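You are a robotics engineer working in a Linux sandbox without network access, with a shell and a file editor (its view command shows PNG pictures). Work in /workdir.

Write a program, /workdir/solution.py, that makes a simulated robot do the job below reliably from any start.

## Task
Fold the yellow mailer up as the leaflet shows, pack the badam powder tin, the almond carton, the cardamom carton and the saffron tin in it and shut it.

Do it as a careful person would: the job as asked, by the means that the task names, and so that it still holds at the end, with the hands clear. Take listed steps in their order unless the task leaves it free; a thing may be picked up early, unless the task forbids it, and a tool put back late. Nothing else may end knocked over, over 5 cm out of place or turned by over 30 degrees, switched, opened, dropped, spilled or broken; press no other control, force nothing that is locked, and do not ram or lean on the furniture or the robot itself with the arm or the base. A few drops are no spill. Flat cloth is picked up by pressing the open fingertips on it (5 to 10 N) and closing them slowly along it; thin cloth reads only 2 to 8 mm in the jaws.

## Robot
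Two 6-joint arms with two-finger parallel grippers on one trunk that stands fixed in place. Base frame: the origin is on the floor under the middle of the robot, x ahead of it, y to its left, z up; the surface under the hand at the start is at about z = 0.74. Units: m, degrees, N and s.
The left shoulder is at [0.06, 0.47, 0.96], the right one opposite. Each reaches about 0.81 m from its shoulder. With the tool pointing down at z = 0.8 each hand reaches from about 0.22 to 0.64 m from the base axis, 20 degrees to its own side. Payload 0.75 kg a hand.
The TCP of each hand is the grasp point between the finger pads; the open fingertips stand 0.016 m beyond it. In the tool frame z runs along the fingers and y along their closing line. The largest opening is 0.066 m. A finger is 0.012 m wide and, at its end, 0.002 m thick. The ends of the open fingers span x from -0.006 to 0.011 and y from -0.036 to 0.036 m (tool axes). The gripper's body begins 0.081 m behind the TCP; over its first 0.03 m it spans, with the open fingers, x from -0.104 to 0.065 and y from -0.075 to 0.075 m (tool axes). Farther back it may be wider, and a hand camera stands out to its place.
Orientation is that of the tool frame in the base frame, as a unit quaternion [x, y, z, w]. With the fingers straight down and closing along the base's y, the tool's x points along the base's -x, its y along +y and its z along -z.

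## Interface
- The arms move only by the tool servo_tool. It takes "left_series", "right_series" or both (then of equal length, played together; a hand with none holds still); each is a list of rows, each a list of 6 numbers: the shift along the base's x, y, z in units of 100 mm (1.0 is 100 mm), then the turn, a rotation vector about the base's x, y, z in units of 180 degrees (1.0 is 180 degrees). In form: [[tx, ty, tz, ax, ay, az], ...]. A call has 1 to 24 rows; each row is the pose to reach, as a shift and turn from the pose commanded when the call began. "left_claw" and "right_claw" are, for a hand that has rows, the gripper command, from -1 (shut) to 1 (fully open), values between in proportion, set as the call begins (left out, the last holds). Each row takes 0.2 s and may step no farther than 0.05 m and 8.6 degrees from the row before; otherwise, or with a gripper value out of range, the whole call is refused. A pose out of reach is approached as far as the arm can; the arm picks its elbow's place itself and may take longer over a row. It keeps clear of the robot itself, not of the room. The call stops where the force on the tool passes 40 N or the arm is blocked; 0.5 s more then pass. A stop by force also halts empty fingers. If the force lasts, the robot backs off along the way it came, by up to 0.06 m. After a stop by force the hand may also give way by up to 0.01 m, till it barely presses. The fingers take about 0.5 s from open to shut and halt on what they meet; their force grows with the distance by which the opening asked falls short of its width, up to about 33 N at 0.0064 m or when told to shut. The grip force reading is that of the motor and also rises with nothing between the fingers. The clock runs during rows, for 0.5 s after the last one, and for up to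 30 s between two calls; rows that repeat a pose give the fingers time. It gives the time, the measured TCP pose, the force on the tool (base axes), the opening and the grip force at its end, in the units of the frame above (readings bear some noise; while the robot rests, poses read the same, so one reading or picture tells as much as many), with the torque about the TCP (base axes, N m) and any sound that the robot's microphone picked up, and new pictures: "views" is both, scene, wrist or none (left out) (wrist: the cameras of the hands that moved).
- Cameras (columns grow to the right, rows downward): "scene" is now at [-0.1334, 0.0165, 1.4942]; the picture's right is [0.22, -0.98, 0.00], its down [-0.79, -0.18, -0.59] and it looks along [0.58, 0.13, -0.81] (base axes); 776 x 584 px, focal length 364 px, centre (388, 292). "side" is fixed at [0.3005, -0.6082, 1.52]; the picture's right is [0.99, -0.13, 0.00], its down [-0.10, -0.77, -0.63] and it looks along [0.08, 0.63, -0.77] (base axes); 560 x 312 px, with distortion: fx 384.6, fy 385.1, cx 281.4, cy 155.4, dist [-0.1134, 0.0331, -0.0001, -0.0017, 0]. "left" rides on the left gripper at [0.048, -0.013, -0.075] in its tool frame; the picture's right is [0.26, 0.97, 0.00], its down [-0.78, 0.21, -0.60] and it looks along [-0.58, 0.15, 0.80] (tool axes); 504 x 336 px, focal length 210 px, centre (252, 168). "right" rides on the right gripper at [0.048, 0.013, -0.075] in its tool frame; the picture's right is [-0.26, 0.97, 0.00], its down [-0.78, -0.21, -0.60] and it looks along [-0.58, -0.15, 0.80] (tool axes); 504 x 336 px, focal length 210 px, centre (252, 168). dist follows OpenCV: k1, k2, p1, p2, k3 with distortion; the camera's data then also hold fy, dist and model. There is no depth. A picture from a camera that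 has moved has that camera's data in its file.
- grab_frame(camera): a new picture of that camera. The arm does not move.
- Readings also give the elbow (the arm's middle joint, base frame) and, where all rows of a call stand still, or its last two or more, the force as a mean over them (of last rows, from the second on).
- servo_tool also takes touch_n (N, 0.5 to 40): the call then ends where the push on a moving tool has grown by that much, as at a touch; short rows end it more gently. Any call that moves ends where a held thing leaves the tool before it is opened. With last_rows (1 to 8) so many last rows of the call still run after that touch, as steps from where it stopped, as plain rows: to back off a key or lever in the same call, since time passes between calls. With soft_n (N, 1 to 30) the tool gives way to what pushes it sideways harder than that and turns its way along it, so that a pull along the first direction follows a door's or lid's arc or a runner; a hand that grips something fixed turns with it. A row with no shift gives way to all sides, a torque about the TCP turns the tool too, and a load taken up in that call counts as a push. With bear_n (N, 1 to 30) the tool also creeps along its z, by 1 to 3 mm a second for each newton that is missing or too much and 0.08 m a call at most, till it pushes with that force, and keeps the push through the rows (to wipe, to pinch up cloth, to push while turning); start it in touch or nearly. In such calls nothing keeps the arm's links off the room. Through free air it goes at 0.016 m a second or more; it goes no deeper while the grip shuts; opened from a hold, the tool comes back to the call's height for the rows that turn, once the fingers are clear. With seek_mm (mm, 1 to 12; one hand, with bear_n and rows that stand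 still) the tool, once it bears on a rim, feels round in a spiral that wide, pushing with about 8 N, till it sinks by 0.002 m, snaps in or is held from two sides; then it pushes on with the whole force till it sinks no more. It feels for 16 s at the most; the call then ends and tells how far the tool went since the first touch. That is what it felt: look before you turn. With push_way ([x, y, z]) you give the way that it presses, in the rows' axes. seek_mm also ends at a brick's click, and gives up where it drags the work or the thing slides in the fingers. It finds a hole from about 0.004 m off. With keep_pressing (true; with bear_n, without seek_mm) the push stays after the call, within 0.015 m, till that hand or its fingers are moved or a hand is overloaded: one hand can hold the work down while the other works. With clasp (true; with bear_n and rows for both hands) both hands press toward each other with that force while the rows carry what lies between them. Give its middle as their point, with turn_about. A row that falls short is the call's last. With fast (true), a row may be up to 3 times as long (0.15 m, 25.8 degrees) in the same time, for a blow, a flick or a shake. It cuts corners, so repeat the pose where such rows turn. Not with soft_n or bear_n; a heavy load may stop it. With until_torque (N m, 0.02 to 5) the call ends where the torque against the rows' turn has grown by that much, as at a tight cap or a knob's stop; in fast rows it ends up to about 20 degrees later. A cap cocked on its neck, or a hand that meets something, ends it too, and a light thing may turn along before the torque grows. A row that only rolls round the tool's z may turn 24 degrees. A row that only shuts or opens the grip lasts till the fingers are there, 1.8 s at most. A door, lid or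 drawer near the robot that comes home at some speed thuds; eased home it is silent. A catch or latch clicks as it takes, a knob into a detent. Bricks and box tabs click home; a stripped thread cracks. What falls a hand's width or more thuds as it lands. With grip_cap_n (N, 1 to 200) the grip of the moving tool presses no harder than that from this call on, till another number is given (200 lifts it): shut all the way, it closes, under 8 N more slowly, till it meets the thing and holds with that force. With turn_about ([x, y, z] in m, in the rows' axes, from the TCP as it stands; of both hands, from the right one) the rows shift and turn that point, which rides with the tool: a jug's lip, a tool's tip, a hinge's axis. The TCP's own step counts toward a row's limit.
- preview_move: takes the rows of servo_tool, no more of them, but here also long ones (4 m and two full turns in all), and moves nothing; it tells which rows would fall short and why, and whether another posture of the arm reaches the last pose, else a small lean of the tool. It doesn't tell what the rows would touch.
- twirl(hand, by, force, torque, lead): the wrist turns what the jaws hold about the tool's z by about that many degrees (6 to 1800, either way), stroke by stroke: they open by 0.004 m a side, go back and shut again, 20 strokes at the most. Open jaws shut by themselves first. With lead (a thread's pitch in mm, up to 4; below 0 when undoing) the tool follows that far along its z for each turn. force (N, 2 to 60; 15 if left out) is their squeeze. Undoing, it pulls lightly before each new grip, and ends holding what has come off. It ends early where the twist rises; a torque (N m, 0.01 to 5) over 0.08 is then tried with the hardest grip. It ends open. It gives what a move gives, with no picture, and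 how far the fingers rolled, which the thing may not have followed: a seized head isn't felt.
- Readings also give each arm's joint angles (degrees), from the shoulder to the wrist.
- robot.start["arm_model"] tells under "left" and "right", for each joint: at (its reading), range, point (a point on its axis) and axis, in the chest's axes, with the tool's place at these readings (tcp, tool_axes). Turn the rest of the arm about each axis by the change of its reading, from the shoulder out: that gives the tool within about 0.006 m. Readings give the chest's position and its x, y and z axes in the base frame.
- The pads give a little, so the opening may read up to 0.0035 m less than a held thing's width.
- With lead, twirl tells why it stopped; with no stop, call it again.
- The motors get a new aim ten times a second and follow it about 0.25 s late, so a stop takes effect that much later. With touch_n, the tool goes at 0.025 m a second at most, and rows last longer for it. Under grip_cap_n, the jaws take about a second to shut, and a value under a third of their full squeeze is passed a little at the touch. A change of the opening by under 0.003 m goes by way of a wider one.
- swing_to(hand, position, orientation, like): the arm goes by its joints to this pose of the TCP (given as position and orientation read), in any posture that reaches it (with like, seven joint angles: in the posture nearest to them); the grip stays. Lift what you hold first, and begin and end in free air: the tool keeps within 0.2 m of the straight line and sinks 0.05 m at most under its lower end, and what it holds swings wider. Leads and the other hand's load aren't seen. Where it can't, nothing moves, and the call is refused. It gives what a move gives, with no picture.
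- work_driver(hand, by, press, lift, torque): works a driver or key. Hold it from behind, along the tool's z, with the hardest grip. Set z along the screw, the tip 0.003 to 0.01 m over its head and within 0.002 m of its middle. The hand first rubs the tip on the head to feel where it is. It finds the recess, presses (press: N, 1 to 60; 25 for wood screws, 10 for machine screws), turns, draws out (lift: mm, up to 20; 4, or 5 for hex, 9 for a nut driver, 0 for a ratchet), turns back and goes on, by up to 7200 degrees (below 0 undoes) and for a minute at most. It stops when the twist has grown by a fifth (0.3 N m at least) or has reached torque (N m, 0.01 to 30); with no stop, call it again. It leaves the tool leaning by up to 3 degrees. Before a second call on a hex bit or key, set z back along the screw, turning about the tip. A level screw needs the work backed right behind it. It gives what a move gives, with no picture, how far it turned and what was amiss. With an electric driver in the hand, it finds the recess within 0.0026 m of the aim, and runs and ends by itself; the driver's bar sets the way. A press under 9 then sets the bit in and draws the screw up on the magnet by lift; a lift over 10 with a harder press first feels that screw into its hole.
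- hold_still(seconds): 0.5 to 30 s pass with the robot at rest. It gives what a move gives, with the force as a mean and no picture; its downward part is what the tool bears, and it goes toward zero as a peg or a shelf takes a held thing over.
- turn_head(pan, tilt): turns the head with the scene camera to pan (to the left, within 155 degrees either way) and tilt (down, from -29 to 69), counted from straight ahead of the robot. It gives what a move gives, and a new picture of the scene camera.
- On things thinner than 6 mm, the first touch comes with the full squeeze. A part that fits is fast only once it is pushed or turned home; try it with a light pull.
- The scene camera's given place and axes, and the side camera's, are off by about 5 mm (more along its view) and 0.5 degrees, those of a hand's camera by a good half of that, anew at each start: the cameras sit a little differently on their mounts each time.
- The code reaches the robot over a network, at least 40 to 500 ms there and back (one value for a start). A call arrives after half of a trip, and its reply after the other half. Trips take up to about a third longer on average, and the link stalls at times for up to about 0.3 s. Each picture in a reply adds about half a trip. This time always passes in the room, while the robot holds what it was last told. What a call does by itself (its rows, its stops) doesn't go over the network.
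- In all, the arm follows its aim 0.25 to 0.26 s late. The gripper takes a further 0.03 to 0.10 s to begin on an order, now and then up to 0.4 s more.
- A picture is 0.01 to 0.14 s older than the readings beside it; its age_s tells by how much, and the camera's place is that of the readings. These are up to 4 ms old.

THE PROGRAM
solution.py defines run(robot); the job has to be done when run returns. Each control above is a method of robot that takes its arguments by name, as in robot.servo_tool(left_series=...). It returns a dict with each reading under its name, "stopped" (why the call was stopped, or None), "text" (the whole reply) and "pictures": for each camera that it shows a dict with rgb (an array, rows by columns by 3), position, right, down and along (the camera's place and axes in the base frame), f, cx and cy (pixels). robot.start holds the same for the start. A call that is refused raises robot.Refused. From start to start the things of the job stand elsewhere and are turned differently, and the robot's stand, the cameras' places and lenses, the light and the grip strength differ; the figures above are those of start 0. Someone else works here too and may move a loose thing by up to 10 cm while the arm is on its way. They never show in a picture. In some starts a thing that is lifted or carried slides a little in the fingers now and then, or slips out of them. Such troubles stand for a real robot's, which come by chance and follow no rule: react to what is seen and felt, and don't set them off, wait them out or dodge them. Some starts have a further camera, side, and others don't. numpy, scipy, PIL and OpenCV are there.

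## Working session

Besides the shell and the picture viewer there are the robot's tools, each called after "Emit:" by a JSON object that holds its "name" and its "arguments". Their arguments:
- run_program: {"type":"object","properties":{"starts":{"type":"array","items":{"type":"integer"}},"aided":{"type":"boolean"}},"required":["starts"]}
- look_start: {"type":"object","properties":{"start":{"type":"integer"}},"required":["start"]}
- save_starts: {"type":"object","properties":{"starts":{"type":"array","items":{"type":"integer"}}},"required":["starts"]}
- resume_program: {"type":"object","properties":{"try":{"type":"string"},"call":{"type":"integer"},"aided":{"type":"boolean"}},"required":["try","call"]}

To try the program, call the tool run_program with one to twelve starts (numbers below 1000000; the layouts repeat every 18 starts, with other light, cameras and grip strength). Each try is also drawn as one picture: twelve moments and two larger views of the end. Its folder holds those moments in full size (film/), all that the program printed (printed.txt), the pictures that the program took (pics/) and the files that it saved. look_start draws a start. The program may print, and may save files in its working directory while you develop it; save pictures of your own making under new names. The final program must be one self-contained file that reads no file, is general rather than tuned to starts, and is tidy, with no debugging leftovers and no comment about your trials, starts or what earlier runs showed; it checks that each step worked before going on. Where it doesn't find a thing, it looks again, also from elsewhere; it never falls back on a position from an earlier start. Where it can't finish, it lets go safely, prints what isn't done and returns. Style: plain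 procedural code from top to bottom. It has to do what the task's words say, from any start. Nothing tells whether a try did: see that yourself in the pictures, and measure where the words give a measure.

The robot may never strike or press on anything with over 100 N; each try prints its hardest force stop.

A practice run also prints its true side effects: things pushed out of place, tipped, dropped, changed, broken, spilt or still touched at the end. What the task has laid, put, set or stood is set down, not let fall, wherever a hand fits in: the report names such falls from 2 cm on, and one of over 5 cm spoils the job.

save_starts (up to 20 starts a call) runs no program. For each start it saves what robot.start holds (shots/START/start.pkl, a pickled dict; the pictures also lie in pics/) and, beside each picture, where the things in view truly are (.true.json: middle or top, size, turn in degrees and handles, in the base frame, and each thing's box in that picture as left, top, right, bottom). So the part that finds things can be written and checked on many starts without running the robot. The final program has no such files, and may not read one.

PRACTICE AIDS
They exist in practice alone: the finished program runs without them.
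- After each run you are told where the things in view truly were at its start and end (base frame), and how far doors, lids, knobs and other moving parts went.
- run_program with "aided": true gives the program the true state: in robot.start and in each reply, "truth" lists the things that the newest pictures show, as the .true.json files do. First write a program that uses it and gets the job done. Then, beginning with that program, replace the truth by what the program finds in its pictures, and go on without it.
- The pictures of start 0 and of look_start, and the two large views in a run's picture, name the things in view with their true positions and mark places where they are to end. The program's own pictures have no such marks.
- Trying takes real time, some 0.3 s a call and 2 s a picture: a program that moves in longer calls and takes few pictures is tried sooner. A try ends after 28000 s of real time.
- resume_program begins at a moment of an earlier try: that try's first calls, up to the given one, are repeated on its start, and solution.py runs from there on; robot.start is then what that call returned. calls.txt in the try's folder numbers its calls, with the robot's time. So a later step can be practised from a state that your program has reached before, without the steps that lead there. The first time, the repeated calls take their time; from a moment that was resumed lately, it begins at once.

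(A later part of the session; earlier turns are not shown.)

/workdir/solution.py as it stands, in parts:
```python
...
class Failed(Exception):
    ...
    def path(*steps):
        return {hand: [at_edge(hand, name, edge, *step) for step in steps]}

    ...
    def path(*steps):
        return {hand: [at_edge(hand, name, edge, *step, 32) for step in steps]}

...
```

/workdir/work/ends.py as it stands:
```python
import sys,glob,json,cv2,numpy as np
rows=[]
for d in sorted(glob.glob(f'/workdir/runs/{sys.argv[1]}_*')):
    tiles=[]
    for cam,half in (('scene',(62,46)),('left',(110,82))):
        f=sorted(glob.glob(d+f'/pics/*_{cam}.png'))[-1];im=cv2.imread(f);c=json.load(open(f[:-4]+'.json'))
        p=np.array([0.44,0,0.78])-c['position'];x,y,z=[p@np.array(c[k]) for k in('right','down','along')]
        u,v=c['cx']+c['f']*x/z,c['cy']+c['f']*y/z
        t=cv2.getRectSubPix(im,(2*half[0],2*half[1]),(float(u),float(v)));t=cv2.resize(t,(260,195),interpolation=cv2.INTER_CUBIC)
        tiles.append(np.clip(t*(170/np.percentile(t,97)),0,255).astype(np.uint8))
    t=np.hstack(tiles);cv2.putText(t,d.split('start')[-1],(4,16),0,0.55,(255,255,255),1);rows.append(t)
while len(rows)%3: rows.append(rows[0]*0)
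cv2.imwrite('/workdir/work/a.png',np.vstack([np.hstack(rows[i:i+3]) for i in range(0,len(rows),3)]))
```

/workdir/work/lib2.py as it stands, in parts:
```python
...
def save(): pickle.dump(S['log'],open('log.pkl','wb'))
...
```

Emit:
{"name": "run_program", "arguments": {"starts": [904,906,910,914,1333,2027]}}

```text
start 904: the program ran to its end; ended at 1272 s after 447 calls; force stops 0; side effects: none; picture: runs/107_start904/film.png
truly, at the start (base frame, m): yellow mailer middle [0.303, 0.01, 0.741], turned -88.0 degrees; badam powder tin middle [0.39, 0.343, 0.753], turned -43.0 degrees; yellow mailer inside top [0.307, 0.011, 0.743], turned -88.0 degrees; almond carton middle [0.543, 0.243, 0.75], turned 58.0 degrees; cardamom carton middle [0.411, -0.322, 0.749], turned 91.0 degrees; saffron tin middle [0.254, -0.285, 0.748], turned 116.0 degrees; yellow mailer right back ear middle [0.404, -0.121, 0.741], turned to 0.0 degrees (shut 90.0, open 0.0); yellow mailer right wall top middle [0.309, -0.164, 0.741], turned to 0.0 degrees (shut 90.0, open 0.0); yellow mailer right outer wall middle [0.308, -0.129, 0.741], turned to 0.0 degrees (shut 90.0, open 0.0); yellow mailer right inner wall middle [0.31, -0.199, 0.741], turned to 0.0 degrees (shut 90.0, open 0.0); yellow mailer right lid wing middle [0.503, -0.103, 0.741], turned to 0.0 degrees (shut 90.0, open 0.0); yellow mailer back wall middle [0.401, 0.014, 0.741], turned to -0.0 degrees (shut 90.0, open 0.0); yellow mailer right front ear middle [0.211, -0.128, 0.741], turned to -0.0 degrees (shut 90.0, open 0.0); yellow mailer lid middle [0.497, 0.017, 0.741], turned to -0.0 degrees (shut 90.0, open 0.0); yellow mailer left outer wall middle [0.298, 0.15, 0.741], turned to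 0.0 degrees (shut 90.0, open 0.0); yellow mailer left back ear middle [0.394, 0.149, 0.741], turned to 0.0 degrees (shut 90.0, open 0.0)
truly, at the end (base frame, m): yellow mailer middle [0.431, -0.001, 0.741], turned -91.0 degrees; badam powder tin middle [0.458, -0.055, 0.756], turned -98.0 degrees; yellow mailer inside top [0.435, -0.001, 0.743], turned -91.0 degrees; almond carton middle [0.434, 0.058, 0.753], turned 174.0 degrees; cardamom carton middle [0.433, 0.002, 0.752], turned 178.0 degrees; saffron tin middle [0.402, -0.048, 0.751], turned 116.0 degrees; yellow mailer left wall top middle [0.433, 0.104, 0.804], turned to 92.5 degrees (shut 90.0, open 0.0); yellow mailer right wall top middle [0.429, -0.106, 0.804], turned to 93.7 degrees (shut 90.0, open 0.0); yellow mailer left outer wall middle [0.434, 0.107, 0.773], turned to 89.6 degrees (shut 90.0, open 0.0); yellow mailer right outer wall middle [0.429, -0.11, 0.773], turned to 89.6 degrees (shut 90.0, open 0.0); yellow mailer left lid wing middle [0.433, 0.096, 0.779], turned to 88.6 degrees (shut 90.0, open 0.0); yellow mailer left front ear middle [0.396, 0.105, 0.772], turned to 89.6 degrees (shut 90.0, open 0.0); yellow mailer left inner wall middle [0.433, 0.1, 0.773], turned to 87.2 degrees (shut 90.0, open 0.0); yellow mailer right lid wing middle [0.429, -0.099, 0.779], turned to 88.6 degrees (shut 90.0, open 0.0); yellow mailer right front ear middle [0.392, -0.106, 0.772], turned to 89.6 degrees (shut 90.0, open 0.0); yellow mailer right inner wall middle [0.429, -0.103, 0.773], turned to 86.0 degrees (shut 90.0, open 0.0)
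truly, parts that move: yellow mailer right back ear turns from 90 (shut) to 0 (open) degrees: 0 at the start, -7.5 to 130.9 on the way, 89.6 at the end; yellow mailer right wall top turns from 90 (shut) to 0 (open) degrees: 0 at the start, -0.3 to 99.6 on the way, 93.7 at the end; yellow mailer right outer wall turns from 90 (shut) to 0 (open) degrees: 0 at the start, -2.4 to 90.4 on the way, 89.6 at the end; yellow mailer right inner wall turns from 90 (shut) to 0 (open) degrees: 0 at the start, -0.1 to 110.1 on the way, 86 at the end; yellow mailer right lid wing turns from 90 (shut) to 0 (open) degrees: 0 at the start, -5.3 to 91.7 on the way, 88.6 at the end; yellow mailer back wall turns from 90 (shut) to 0 (open) degrees: -0 at the start, -0 to 101 on the way, 85.4 at the end; yellow mailer right front ear turns from 90 (shut) to 0 (open) degrees: -0 at the start, -25.6 to 140.3 on the way, 89.6 at the end; yellow mailer lid turns from 90 (shut) to 0 (open) degrees: -0 at the start, -0.8 to 90.9 on the way, 90.8 at the end
The mailer is folded, packed and shut.

start 906: the program ran to its end; ended at 1277 s after 429 calls; force stops 0; side effects: none; picture: runs/107_start906/film.png
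truly, at the start (base frame, m): yellow mailer middle [0.31, -0.021, 0.741], turned -79.0 degrees; badam powder tin middle [0.255, 0.283, 0.753], turned -114.0 degrees; yellow mailer inside top [0.314, -0.02, 0.743], turned -79.0 degrees; almond carton middle [0.404, 0.254, 0.75], turned -47.0 degrees; cardamom carton middle [0.474, -0.194, 0.749], turned -117.0 degrees; saffron tin middle [0.357, -0.337, 0.748], turned -53.0 degrees; yellow mailer left wall top middle [0.277, 0.151, 0.741], turned to 0.0 degrees (shut 90.0, open 0.0); yellow mailer left outer wall middle [0.284, 0.116, 0.741], turned to 0.0 degrees (shut 90.0, open 0.0); yellow mailer left back ear middle [0.38, 0.13, 0.741], turned to 0.0 degrees (shut 90.0, open 0.0); yellow mailer left inner wall middle [0.271, 0.184, 0.741], turned to 0.0 degrees (shut 90.0, open 0.0); yellow mailer left front ear middle [0.19, 0.093, 0.741], turned to -0.0 degrees (shut 90.0, open 0.0); yellow mailer left lid wing middle [0.48, 0.135, 0.741], turned to 0.0 degrees (shut 90.0, open 0.0); yellow mailer right front ear middle [0.241, -0.172, 0.741], turned to -0.0 degrees (shut 90.0, open 0.0); yellow mailer back wall middle [0.407, -0.002, 0.741], turned to -0.0 degrees (shut 90.0, open 0.0); yellow mailer front wall middle [0.214, -0.04, 0.741], turned to 0.0 degrees (shut 90.0, open 0.0); yellow mailer right outer wall middle [0.337, -0.158, 0.741], turned to 0.0 degrees (shut 90.0, open 0.0)
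truly, at the end (base frame, m): yellow mailer middle [0.434, 0.012, 0.741], turned -89.0 degrees; badam powder tin middle [0.461, -0.039, 0.756], turned 131.0 degrees; yellow mailer inside top [0.438, 0.012, 0.743], turned -89.0 degrees; almond carton middle [0.439, 0.074, 0.753], turned 173.0 degrees; cardamom carton middle [0.436, 0.018, 0.752], turned 180.0 degrees; saffron tin middle [0.404, -0.033, 0.751], turned 8.0 degrees; yellow mailer left wall top middle [0.433, 0.118, 0.804], turned to 92.2 degrees (shut 90.0, open 0.0); yellow mailer right wall top middle [0.436, -0.093, 0.804], turned to 93.6 degrees (shut 90.0, open 0.0); yellow mailer left outer wall middle [0.433, 0.121, 0.773], turned to 89.6 degrees (shut 90.0, open 0.0); yellow mailer right outer wall middle [0.436, -0.096, 0.773], turned to 89.6 degrees (shut 90.0, open 0.0); yellow mailer left lid wing middle [0.433, 0.11, 0.779], turned to 88.7 degrees (shut 90.0, open 0.0); yellow mailer left front ear middle [0.395, 0.117, 0.773], turned to 89.6 degrees (shut 90.0, open 0.0); yellow mailer left inner wall middle [0.433, 0.114, 0.773], turned to 87.5 degrees (shut 90.0, open 0.0); yellow mailer right front ear middle [0.398, -0.093, 0.773], turned to 89.6 degrees (shut 90.0, open 0.0); yellow mailer right lid wing middle [0.436, -0.085, 0.779], turned to 88.8 degrees (shut 90.0, open 0.0); yellow mailer right inner wall middle [0.436, -0.089, 0.773], turned to 86.0 degrees (shut 90.0, open 0.0)
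truly, parts that move: yellow mailer left wall top turns from 90 (shut) to 0 (open) degrees: 0 at the start, -0.7 to 99.2 on the way, 92.2 at the end; yellow mailer left outer wall turns from 90 (shut) to 0 (open) degrees: 0 at the start, -8.4 to 92.7 on the way, 89.6 at the end; yellow mailer left back ear turns from 90 (shut) to 0 (open) degrees: 0 at the start, -16.6 to 132 on the way, 89.5 at the end; yellow mailer left inner wall turns from 90 (shut) to 0 (open) degrees: 0 at the start, 0 to 110.1 on the way, 87.5 at the end; yellow mailer left front ear turns from 90 (shut) to 0 (open) degrees: -0 at the start, -31.1 to 139.2 on the way, 89.6 at the end; yellow mailer left lid wing turns from 90 (shut) to 0 (open) degrees: 0 at the start, -0.1 to 91.2 on the way, 88.7 at the end; yellow mailer right front ear turns from 90 (shut) to 0 (open) degrees: -0 at the start, -30.8 to 140.6 on the way, 89.6 at the end; yellow mailer back wall turns from 90 (shut) to 0 (open) degrees: -0 at the start, -0 to 100.9 on the way, 85.4 at the end
The mailer is folded, packed and shut.

start 910: the program ran to its end; ended at 1354 s after 438 calls; force stops 0; side effects: none; picture: runs/107_start910/film.png
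truly, at the start (base frame, m): yellow mailer middle [0.301, -0.082, 0.741], turned -97.0 degrees; badam powder tin middle [0.623, 0.135, 0.753], turned 163.0 degrees; yellow mailer inside top [0.305, -0.082, 0.743], turned -97.0 degrees; almond carton middle [0.458, 0.22, 0.75], turned -21.0 degrees; cardamom carton middle [0.579, -0.295, 0.749], turned 50.0 degrees; saffron tin middle [0.421, -0.409, 0.748], turned 83.0 degrees; yellow mailer left outer wall middle [0.317, 0.057, 0.741], turned to 0.0 degrees (shut 90.0, open 0.0); yellow mailer left wall top middle [0.321, 0.092, 0.741], turned to 0.0 degrees (shut 90.0, open 0.0); yellow mailer left back ear middle [0.412, 0.041, 0.741], turned to 0.0 degrees (shut 90.0, open 0.0); yellow mailer left inner wall middle [0.325, 0.126, 0.741], turned to 0.0 degrees (shut 90.0, open 0.0); yellow mailer left front ear middle [0.22, 0.063, 0.741], turned to -0.0 degrees (shut 90.0, open 0.0); yellow mailer back wall middle [0.398, -0.093, 0.741], turned to -0.0 degrees (shut 90.0, open 0.0); yellow mailer left lid wing middle [0.509, 0.016, 0.741], turned to 0.0 degrees (shut 90.0, open 0.0); yellow mailer front wall middle [0.204, -0.07, 0.741], turned to 0.0 degrees (shut 90.0, open 0.0); yellow mailer right back ear middle [0.382, -0.227, 0.741], turned to 0.0 degrees (shut 90.0, open 0.0); yellow mailer right outer wall middle [0.285, -0.221, 0.741], turned to 0.0 degrees (shut 90.0, open 0.0)
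truly, at the end (base frame, m): yellow mailer middle [0.442, -0.005, 0.741], turned -90.0 degrees; badam powder tin middle [0.473, -0.056, 0.756], turned 111.0 degrees; yellow mailer inside top [0.446, -0.005, 0.743], turned -90.0 degrees; almond carton middle [0.452, 0.054, 0.753], turned -6.0 degrees; cardamom carton middle [0.443, -0.001, 0.752], turned -1.0 degrees; saffron tin middle [0.413, -0.052, 0.751], turned 143.0 degrees; yellow mailer left wall top middle [0.442, 0.101, 0.804], turned to 92.6 degrees (shut 90.0, open 0.0); yellow mailer right wall top middle [0.441, -0.11, 0.804], turned to 94.0 degrees (shut 90.0, open 0.0); yellow mailer left outer wall middle [0.442, 0.104, 0.773], turned to 89.6 degrees (shut 90.0, open 0.0); yellow mailer right outer wall middle [0.441, -0.113, 0.773], turned to 89.6 degrees (shut 90.0, open 0.0); yellow mailer left lid wing middle [0.442, 0.093, 0.779], turned to 88.4 degrees (shut 90.0, open 0.0); yellow mailer left front ear middle [0.405, 0.101, 0.773], turned to 89.6 degrees (shut 90.0, open 0.0); yellow mailer left inner wall middle [0.442, 0.097, 0.773], turned to 87.3 degrees (shut 90.0, open 0.0); yellow mailer right front ear middle [0.404, -0.109, 0.773], turned to 89.6 degrees (shut 90.0, open 0.0); yellow mailer right lid wing middle [0.441, -0.102, 0.779], turned to 88.8 degrees (shut 90.0, open 0.0); yellow mailer right inner wall middle [0.441, -0.106, 0.773], turned to 85.6 degrees (shut 90.0, open 0.0)
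truly, parts that move: yellow mailer left outer wall turns from 90 (shut) to 0 (open) degrees: 0 at the start, -2.6 to 94.1 on the way, 89.6 at the end; yellow mailer left wall top turns from 90 (shut) to 0 (open) degrees: 0 at the start, -0.9 to 99.2 on the way, 92.6 at the end; yellow mailer left back ear turns from 90 (shut) to 0 (open) degrees: 0 at the start, -17.2 to 130.5 on the way, 89.5 at the end; yellow mailer left inner wall turns from 90 (shut) to 0 (open) degrees: 0 at the start, 0 to 111.5 on the way, 87.3 at the end; yellow mailer left front ear turns from 90 (shut) to 0 (open) degrees: -0 at the start, -28.5 to 139.2 on the way, 89.6 at the end; yellow mailer back wall turns from 90 (shut) to 0 (open) degrees: -0 at the start, -0 to 100.4 on the way, 85.8 at the end; yellow mailer left lid wing turns from 90 (shut) to 0 (open) degrees: 0 at the start, 0 to 91.5 on the way, 88.4 at the end; yellow mailer front wall turns from 90 (shut) to 0 (open) degrees: 0 at the start, 0 to 147.1 on the way, 87.9 at the end
The mailer is folded, packed and shut.

start 914: the program ran to its end; ended at 1247 s after 422 calls; force stops 0; side effects: none; picture: runs/107_start914/film.png
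truly, at the start (base frame, m): yellow mailer middle [0.339, 0.005, 0.741], turned -64.0 degrees; badam powder tin middle [0.575, 0.305, 0.753], turned -108.0 degrees; yellow mailer inside top [0.343, 0.007, 0.743], turned -64.0 degrees; almond carton middle [0.371, 0.324, 0.75], turned -172.0 degrees; cardamom carton middle [0.521, -0.273, 0.749], turned 70.0 degrees; saffron tin middle [0.432, -0.308, 0.748], turned -47.0 degrees; yellow mailer left back ear middle [0.366, 0.169, 0.741], turned to 0.0 degrees (shut 90.0, open 0.0); yellow mailer left lid wing middle [0.461, 0.2, 0.741], turned to 0.0 degrees (shut 90.0, open 0.0); yellow mailer right front ear middle [0.312, -0.158, 0.741], turned to -0.0 degrees (shut 90.0, open 0.0); yellow mailer right outer wall middle [0.401, -0.12, 0.741], turned to 0.0 degrees (shut 90.0, open 0.0); yellow mailer left outer wall middle [0.277, 0.131, 0.741], turned to 0.0 degrees (shut 90.0, open 0.0); yellow mailer left wall top middle [0.261, 0.162, 0.741], turned to 0.0 degrees (shut 90.0, open 0.0); yellow mailer right wall top middle [0.417, -0.151, 0.741], turned to 0.0 degrees (shut 90.0, open 0.0); yellow mailer left inner wall middle [0.246, 0.193, 0.741], turned to 0.0 degrees (shut 90.0, open 0.0); yellow mailer back wall middle [0.427, 0.049, 0.741], turned to -0.0 degrees (shut 90.0, open 0.0); yellow mailer lid middle [0.513, 0.092, 0.741], turned to -0.0 degrees (shut 90.0, open 0.0)
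truly, at the end (base frame, m): yellow mailer middle [0.436, 0.001, 0.741], turned -90.0 degrees; badam powder tin middle [0.465, -0.052, 0.756], turned -147.0 degrees; yellow mailer inside top [0.44, 0.001, 0.743], turned -90.0 degrees; almond carton middle [0.437, 0.061, 0.753], turned -4.0 degrees; cardamom carton middle [0.439, 0.006, 0.752], turned -179.0 degrees; yellow mailer left wall top middle [0.436, 0.106, 0.804], turned to 92.5 degrees (shut 90.0, open 0.0); yellow mailer right wall top middle [0.436, -0.104, 0.804], turned to 94.0 degrees (shut 90.0, open 0.0); yellow mailer left outer wall middle [0.436, 0.11, 0.773], turned to 89.6 degrees (shut 90.0, open 0.0); yellow mailer right outer wall middle [0.436, -0.107, 0.773], turned to 89.6 degrees (shut 90.0, open 0.0); yellow mailer left lid wing middle [0.436, 0.099, 0.779], turned to 88.8 degrees (shut 90.0, open 0.0); yellow mailer left front ear middle [0.398, 0.106, 0.773], turned to 89.6 degrees (shut 90.0, open 0.0); yellow mailer right front ear middle [0.399, -0.104, 0.773], turned to 89.6 degrees (shut 90.0, open 0.0); yellow mailer left inner wall middle [0.436, 0.103, 0.773], turned to 87.1 degrees (shut 90.0, open 0.0); yellow mailer right lid wing middle [0.437, -0.096, 0.779], turned to 88.7 degrees (shut 90.0, open 0.0); yellow mailer right inner wall middle [0.436, -0.1, 0.773], turned to 85.6 degrees (shut 90.0, open 0.0); yellow mailer left back ear middle [0.472, 0.106, 0.771], turned to 89.6 degrees (shut 90.0, open 0.0)
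truly, parts that move: yellow mailer left back ear turns from 90 (shut) to 0 (open) degrees: 0 at the start, -18.4 to 129.7 on the way, 89.6 at the end; yellow mailer left lid wing turns from 90 (shut) to 0 (open) degrees: 0 at the start, 0 to 90.8 on the way, 88.8 at the end; yellow mailer right front ear turns from 90 (shut) to 0 (open) degrees: -0 at the start, -27.9 to 141.2 on the way, 89.6 at the end; yellow mailer right outer wall turns from 90 (shut) to 0 (open) degrees: 0 at the start, -2.3 to 90.4 on the way, 89.6 at the end; yellow mailer left outer wall turns from 90 (shut) to 0 (open) degrees: 0 at the start, -8 to 93.7 on the way, 89.6 at the end; yellow mailer left wall top turns from 90 (shut) to 0 (open) degrees: 0 at the start, -0.9 to 99.2 on the way, 92.5 at the end; yellow mailer right wall top turns from 90 (shut) to 0 (open) degrees: 0 at the start, -0.5 to 99.4 on the way, 94 at the end; yellow mailer left inner wall turns from 90 (shut) to 0 (open) degrees: 0 at the start, 0 to 109.5 on the way, 87.1 at the end
The mailer is folded, packed and shut.

start 1333: the program ran to its end; ended at 1487 s after 443 calls; force stops 0; side effects: none; picture: runs/107_start1333/film.png
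truly, at the start (base frame, m): yellow mailer middle [0.33, -0.029, 0.741], turned -90.0 degrees; badam powder tin middle [0.447, 0.238, 0.753], turned -17.0 degrees; yellow mailer inside top [0.334, -0.029, 0.743], turned -90.0 degrees; almond carton middle [0.295, 0.334, 0.75], turned -36.0 degrees; cardamom carton middle [0.445, -0.321, 0.749], turned 63.0 degrees; saffron tin middle [0.508, -0.227, 0.748], turned -90.0 degrees; yellow mailer right wall top middle [0.33, -0.204, 0.741], turned to 0.0 degrees (shut 90.0, open 0.0); yellow mailer right outer wall middle [0.33, -0.169, 0.741], turned to 0.0 degrees (shut 90.0, open 0.0); yellow mailer right back ear middle [0.427, -0.164, 0.741], turned to 0.0 degrees (shut 90.0, open 0.0); yellow mailer right inner wall middle [0.33, -0.238, 0.741], turned to 0.0 degrees (shut 90.0, open 0.0); yellow mailer right front ear middle [0.233, -0.164, 0.741], turned to -0.0 degrees (shut 90.0, open 0.0); yellow mailer right lid wing middle [0.526, -0.15, 0.741], turned to 0.0 degrees (shut 90.0, open 0.0); yellow mailer back wall middle [0.429, -0.029, 0.741], turned to -0.0 degrees (shut 90.0, open 0.0); yellow mailer front wall middle [0.233, -0.029, 0.741], turned to 0.0 degrees (shut 90.0, open 0.0); yellow mailer lid middle [0.525, -0.03, 0.741], turned to -0.0 degrees (shut 90.0, open 0.0); yellow mailer left wall top middle [0.331, 0.146, 0.741], turned to 0.0 degrees (shut 90.0, open 0.0)
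truly, at the end (base frame, m): yellow mailer middle [0.435, -0.003, 0.741], turned -90.0 degrees; badam powder tin middle [0.463, -0.057, 0.756], turned -52.0 degrees; yellow mailer inside top [0.439, -0.003, 0.743], turned -90.0 degrees; almond carton middle [0.439, 0.056, 0.753], turned 174.0 degrees; cardamom carton middle [0.435, 0.001, 0.752], turned -1.0 degrees; saffron tin middle [0.404, -0.05, 0.751], turned -45.0 degrees; yellow mailer left wall top middle [0.435, 0.102, 0.804], turned to 92.1 degrees (shut 90.0, open 0.0); yellow mailer right wall top middle [0.434, -0.108, 0.804], turned to 94.1 degrees (shut 90.0, open 0.0); yellow mailer left outer wall middle [0.435, 0.105, 0.773], turned to 89.6 degrees (shut 90.0, open 0.0); yellow mailer right outer wall middle [0.434, -0.112, 0.773], turned to 89.6 degrees (shut 90.0, open 0.0); yellow mailer left lid wing middle [0.435, 0.095, 0.779], turned to 88.3 degrees (shut 90.0, open 0.0); yellow mailer right front ear middle [0.397, -0.108, 0.772], turned to 89.6 degrees (shut 90.0, open 0.0); yellow mailer right lid wing middle [0.434, -0.101, 0.779], turned to 88.7 degrees (shut 90.0, open 0.0); yellow mailer left inner wall middle [0.435, 0.099, 0.773], turned to 87.9 degrees (shut 90.0, open 0.0); yellow mailer left front ear middle [0.398, 0.102, 0.772], turned to 89.6 degrees (shut 90.0, open 0.0); yellow mailer right inner wall middle [0.434, -0.105, 0.773], turned to 85.5 degrees (shut 90.0, open 0.0)
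truly, parts that move: yellow mailer right wall top turns from 90 (shut) to 0 (open) degrees: 0 at the start, -0.2 to 99.5 on the way, 94.1 at the end; yellow mailer right outer wall turns from 90 (shut) to 0 (open) degrees: 0 at the start, -2.1 to 90.4 on the way, 89.6 at the end; yellow mailer right back ear turns from 90 (shut) to 0 (open) degrees: 0 at the start, -7.7 to 132.5 on the way, 89.6 at the end; yellow mailer right inner wall turns from 90 (shut) to 0 (open) degrees: 0 at the start, -0.1 to 104.7 on the way, 85.5 at the end; yellow mailer right front ear turns from 90 (shut) to 0 (open) degrees: -0 at the start, -27.9 to 139.2 on the way, 89.6 at the end; yellow mailer right lid wing turns from 90 (shut) to 0 (open) degrees: 0 at the start, -5.3 to 92.5 on the way, 88.7 at the end; yellow mailer back wall turns from 90 (shut) to 0 (open) degrees: -0 at the start, -0 to 100.8 on the way, 86.3 at the end; yellow mailer front wall turns from 90 (shut) to 0 (open) degrees: 0 at the start, 0 to 146.9 on the way, 88.6 at the end
The mailer is folded, packed and shut.

start 2027: the program ran to its end; ended at 1281 s after 442 calls; force stops 0; side effects: none; picture: runs/107_start2027/film.png
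truly, at the start (base frame, m): yellow mailer middle [0.315, -0.055, 0.741], turned -74.0 degrees; badam powder tin middle [0.356, 0.249, 0.753], turned -62.0 degrees; yellow mailer inside top [0.319, -0.054, 0.743], turned -74.0 degrees; almond carton middle [0.504, 0.233, 0.75], turned 94.0 degrees; cardamom carton middle [0.509, -0.289, 0.749], turned -153.0 degrees; saffron tin middle [0.37, -0.374, 0.748], turned 129.0 degrees; yellow mailer right inner wall middle [0.372, -0.257, 0.741], turned to 0.0 degrees (shut 90.0, open 0.0); yellow mailer right wall top middle [0.362, -0.224, 0.741], turned to 0.0 degrees (shut 90.0, open 0.0); yellow mailer right outer wall middle [0.353, -0.19, 0.741], turned to 0.0 degrees (shut 90.0, open 0.0); yellow mailer right back ear middle [0.445, -0.159, 0.741], turned to 0.0 degrees (shut 90.0, open 0.0); yellow mailer left back ear middle [0.372, 0.1, 0.741], turned to 0.0 degrees (shut 90.0, open 0.0); yellow mailer left outer wall middle [0.277, 0.079, 0.741], turned to 0.0 degrees (shut 90.0, open 0.0); yellow mailer left wall top middle [0.268, 0.113, 0.741], turned to 0.0 degrees (shut 90.0, open 0.0); yellow mailer left inner wall middle [0.259, 0.146, 0.741], turned to 0.0 degrees (shut 90.0, open 0.0); yellow mailer right front ear middle [0.258, -0.211, 0.741], turned to -0.0 degrees (shut 90.0, open 0.0); yellow mailer left lid wing middle [0.471, 0.114, 0.741], turned to 0.0 degrees (shut 90.0, open 0.0)
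truly, at the end (base frame, m): yellow mailer middle [0.447, 0.0, 0.741], turned -90.0 degrees; badam powder tin middle [0.474, -0.055, 0.756], turned -116.0 degrees; yellow mailer inside top [0.451, 0.0, 0.743], turned -90.0 degrees; almond carton middle [0.452, 0.059, 0.753], turned 174.0 degrees; cardamom carton middle [0.454, 0.004, 0.752], turned -2.0 degrees; saffron tin middle [0.42, -0.046, 0.751], turned -172.0 degrees; yellow mailer left wall top middle [0.447, 0.105, 0.804], turned to 92.5 degrees (shut 90.0, open 0.0); yellow mailer right wall top middle [0.446, -0.105, 0.804], turned to 93.5 degrees (shut 90.0, open 0.0); yellow mailer right outer wall middle [0.446, -0.109, 0.773], turned to 89.6 degrees (shut 90.0, open 0.0); yellow mailer left outer wall middle [0.447, 0.108, 0.773], turned to 89.6 degrees (shut 90.0, open 0.0); yellow mailer right front ear middle [0.409, -0.105, 0.772], turned to 89.6 degrees (shut 90.0, open 0.0); yellow mailer right lid wing middle [0.445, -0.098, 0.779], turned to 88.6 degrees (shut 90.0, open 0.0); yellow mailer left lid wing middle [0.447, 0.098, 0.779], turned to 88.5 degrees (shut 90.0, open 0.0); yellow mailer left front ear middle [0.41, 0.105, 0.772], turned to 89.6 degrees (shut 90.0, open 0.0); yellow mailer right inner wall middle [0.446, -0.102, 0.773], turned to 86.3 degrees (shut 90.0, open 0.0); yellow mailer left inner wall middle [0.447, 0.102, 0.773], turned to 87.3 degrees (shut 90.0, open 0.0)
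truly, parts that move: yellow mailer right inner wall turns from 90 (shut) to 0 (open) degrees: 0 at the start, 0 to 110.3 on the way, 86.3 at the end; yellow mailer right wall top turns from 90 (shut) to 0 (open) degrees: 0 at the start, -0.1 to 99.5 on the way, 93.5 at the end; yellow mailer right outer wall turns from 90 (shut) to 0 (open) degrees: 0 at the start, -2.1 to 90.4 on the way, 89.6 at the end; yellow mailer right back ear turns from 90 (shut) to 0 (open) degrees: 0 at the start, -8 to 132.2 on the way, 89.6 at the end; yellow mailer left back ear turns from 90 (shut) to 0 (open) degrees: 0 at the start, -19.1 to 130.5 on the way, 89.5 at the end; yellow mailer left outer wall turns from 90 (shut) to 0 (open) degrees: 0 at the start, -8.8 to 92.6 on the way, 89.6 at the end; yellow mailer left wall top turns from 90 (shut) to 0 (open) degrees: 0 at the start, -0.9 to 99.3 on the way, 92.5 at the end; yellow mailer left inner wall turns from 90 (shut) to 0 (open) degrees: 0 at the start, -0.1 to 109.9 on the way, 87.3 at the end
The mailer is folded, packed and shut.
```

```bash
cd /workdir && python3 work/ends.py 107; python3 - <<'E'
from PIL import Image, ImageDraw
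import numpy as np, glob, os, collections
a=Image.open('work/a.png').convert('RGB')
o=Image.new('RGB',(1560,260+a.height)); o.paste(a,(0,260))
for i,d in enumerate(sorted(glob.glob('runs/107_start*'))):
    g=collections.defaultdict(set)
    for f in glob.glob(d+'/pics/*.png'):
        n,c=os.path.basename(f)[:-4].split('_'); g[int(n)].add(c)
    n=[n for n in sorted(g) if g[n] in ({'left'},{'right'})][-1]; c=list(g[n])[0]
    im=Image.open(f'{d}/pics/{n:03d}_{c}.png').convert('RGB').crop((130,20,390,280))
    im=Image.fromarray(np.clip(np.array(im)*1.4,0,255).astype('uint8'))
    ImageDraw.Draw(im).text((4,4),d.split('start')[1],fill='white'); o.paste(im,(260*i,0))
    k=[l.split()[3] for l in open(d+'/calls.txt') if l[0].isdigit()]
    h=[j for j,x in enumerate(k) if x=='turn_head']; print(d,[q-p for p,q in zip(h,h[1:]+[len(k)])])
o.save('work/b.png')
E
cmp solution.py runs/107_start904/solution.py && echo same
```

```text
runs/107_start1333 [14, 12, 14, 14, 32, 128, 52, 51, 22, 21, 19, 61]
runs/107_start2027 [14, 13, 14, 40, 128, 53, 53, 22, 22, 19, 61]
runs/107_start904 [14, 13, 11, 13, 32, 128, 55, 53, 22, 24, 18, 61]
runs/107_start906 [14, 12, 12, 32, 128, 52, 53, 22, 21, 19, 61]
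runs/107_start910 [14, 13, 14, 33, 128, 52, 53, 22, 24, 21, 61]
runs/107_start914 [14, 14, 32, 128, 53, 53, 22, 22, 20, 61]
same
```

View /workdir/work/b.png

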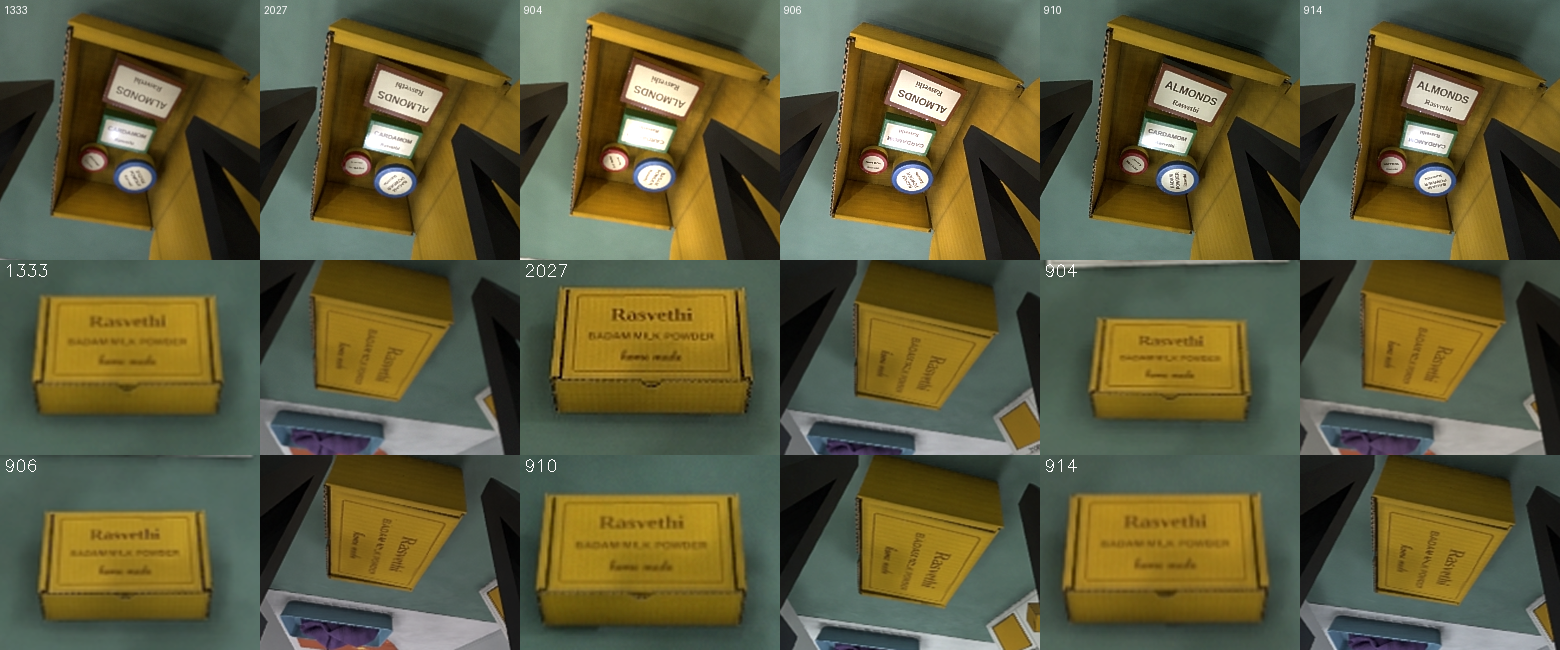

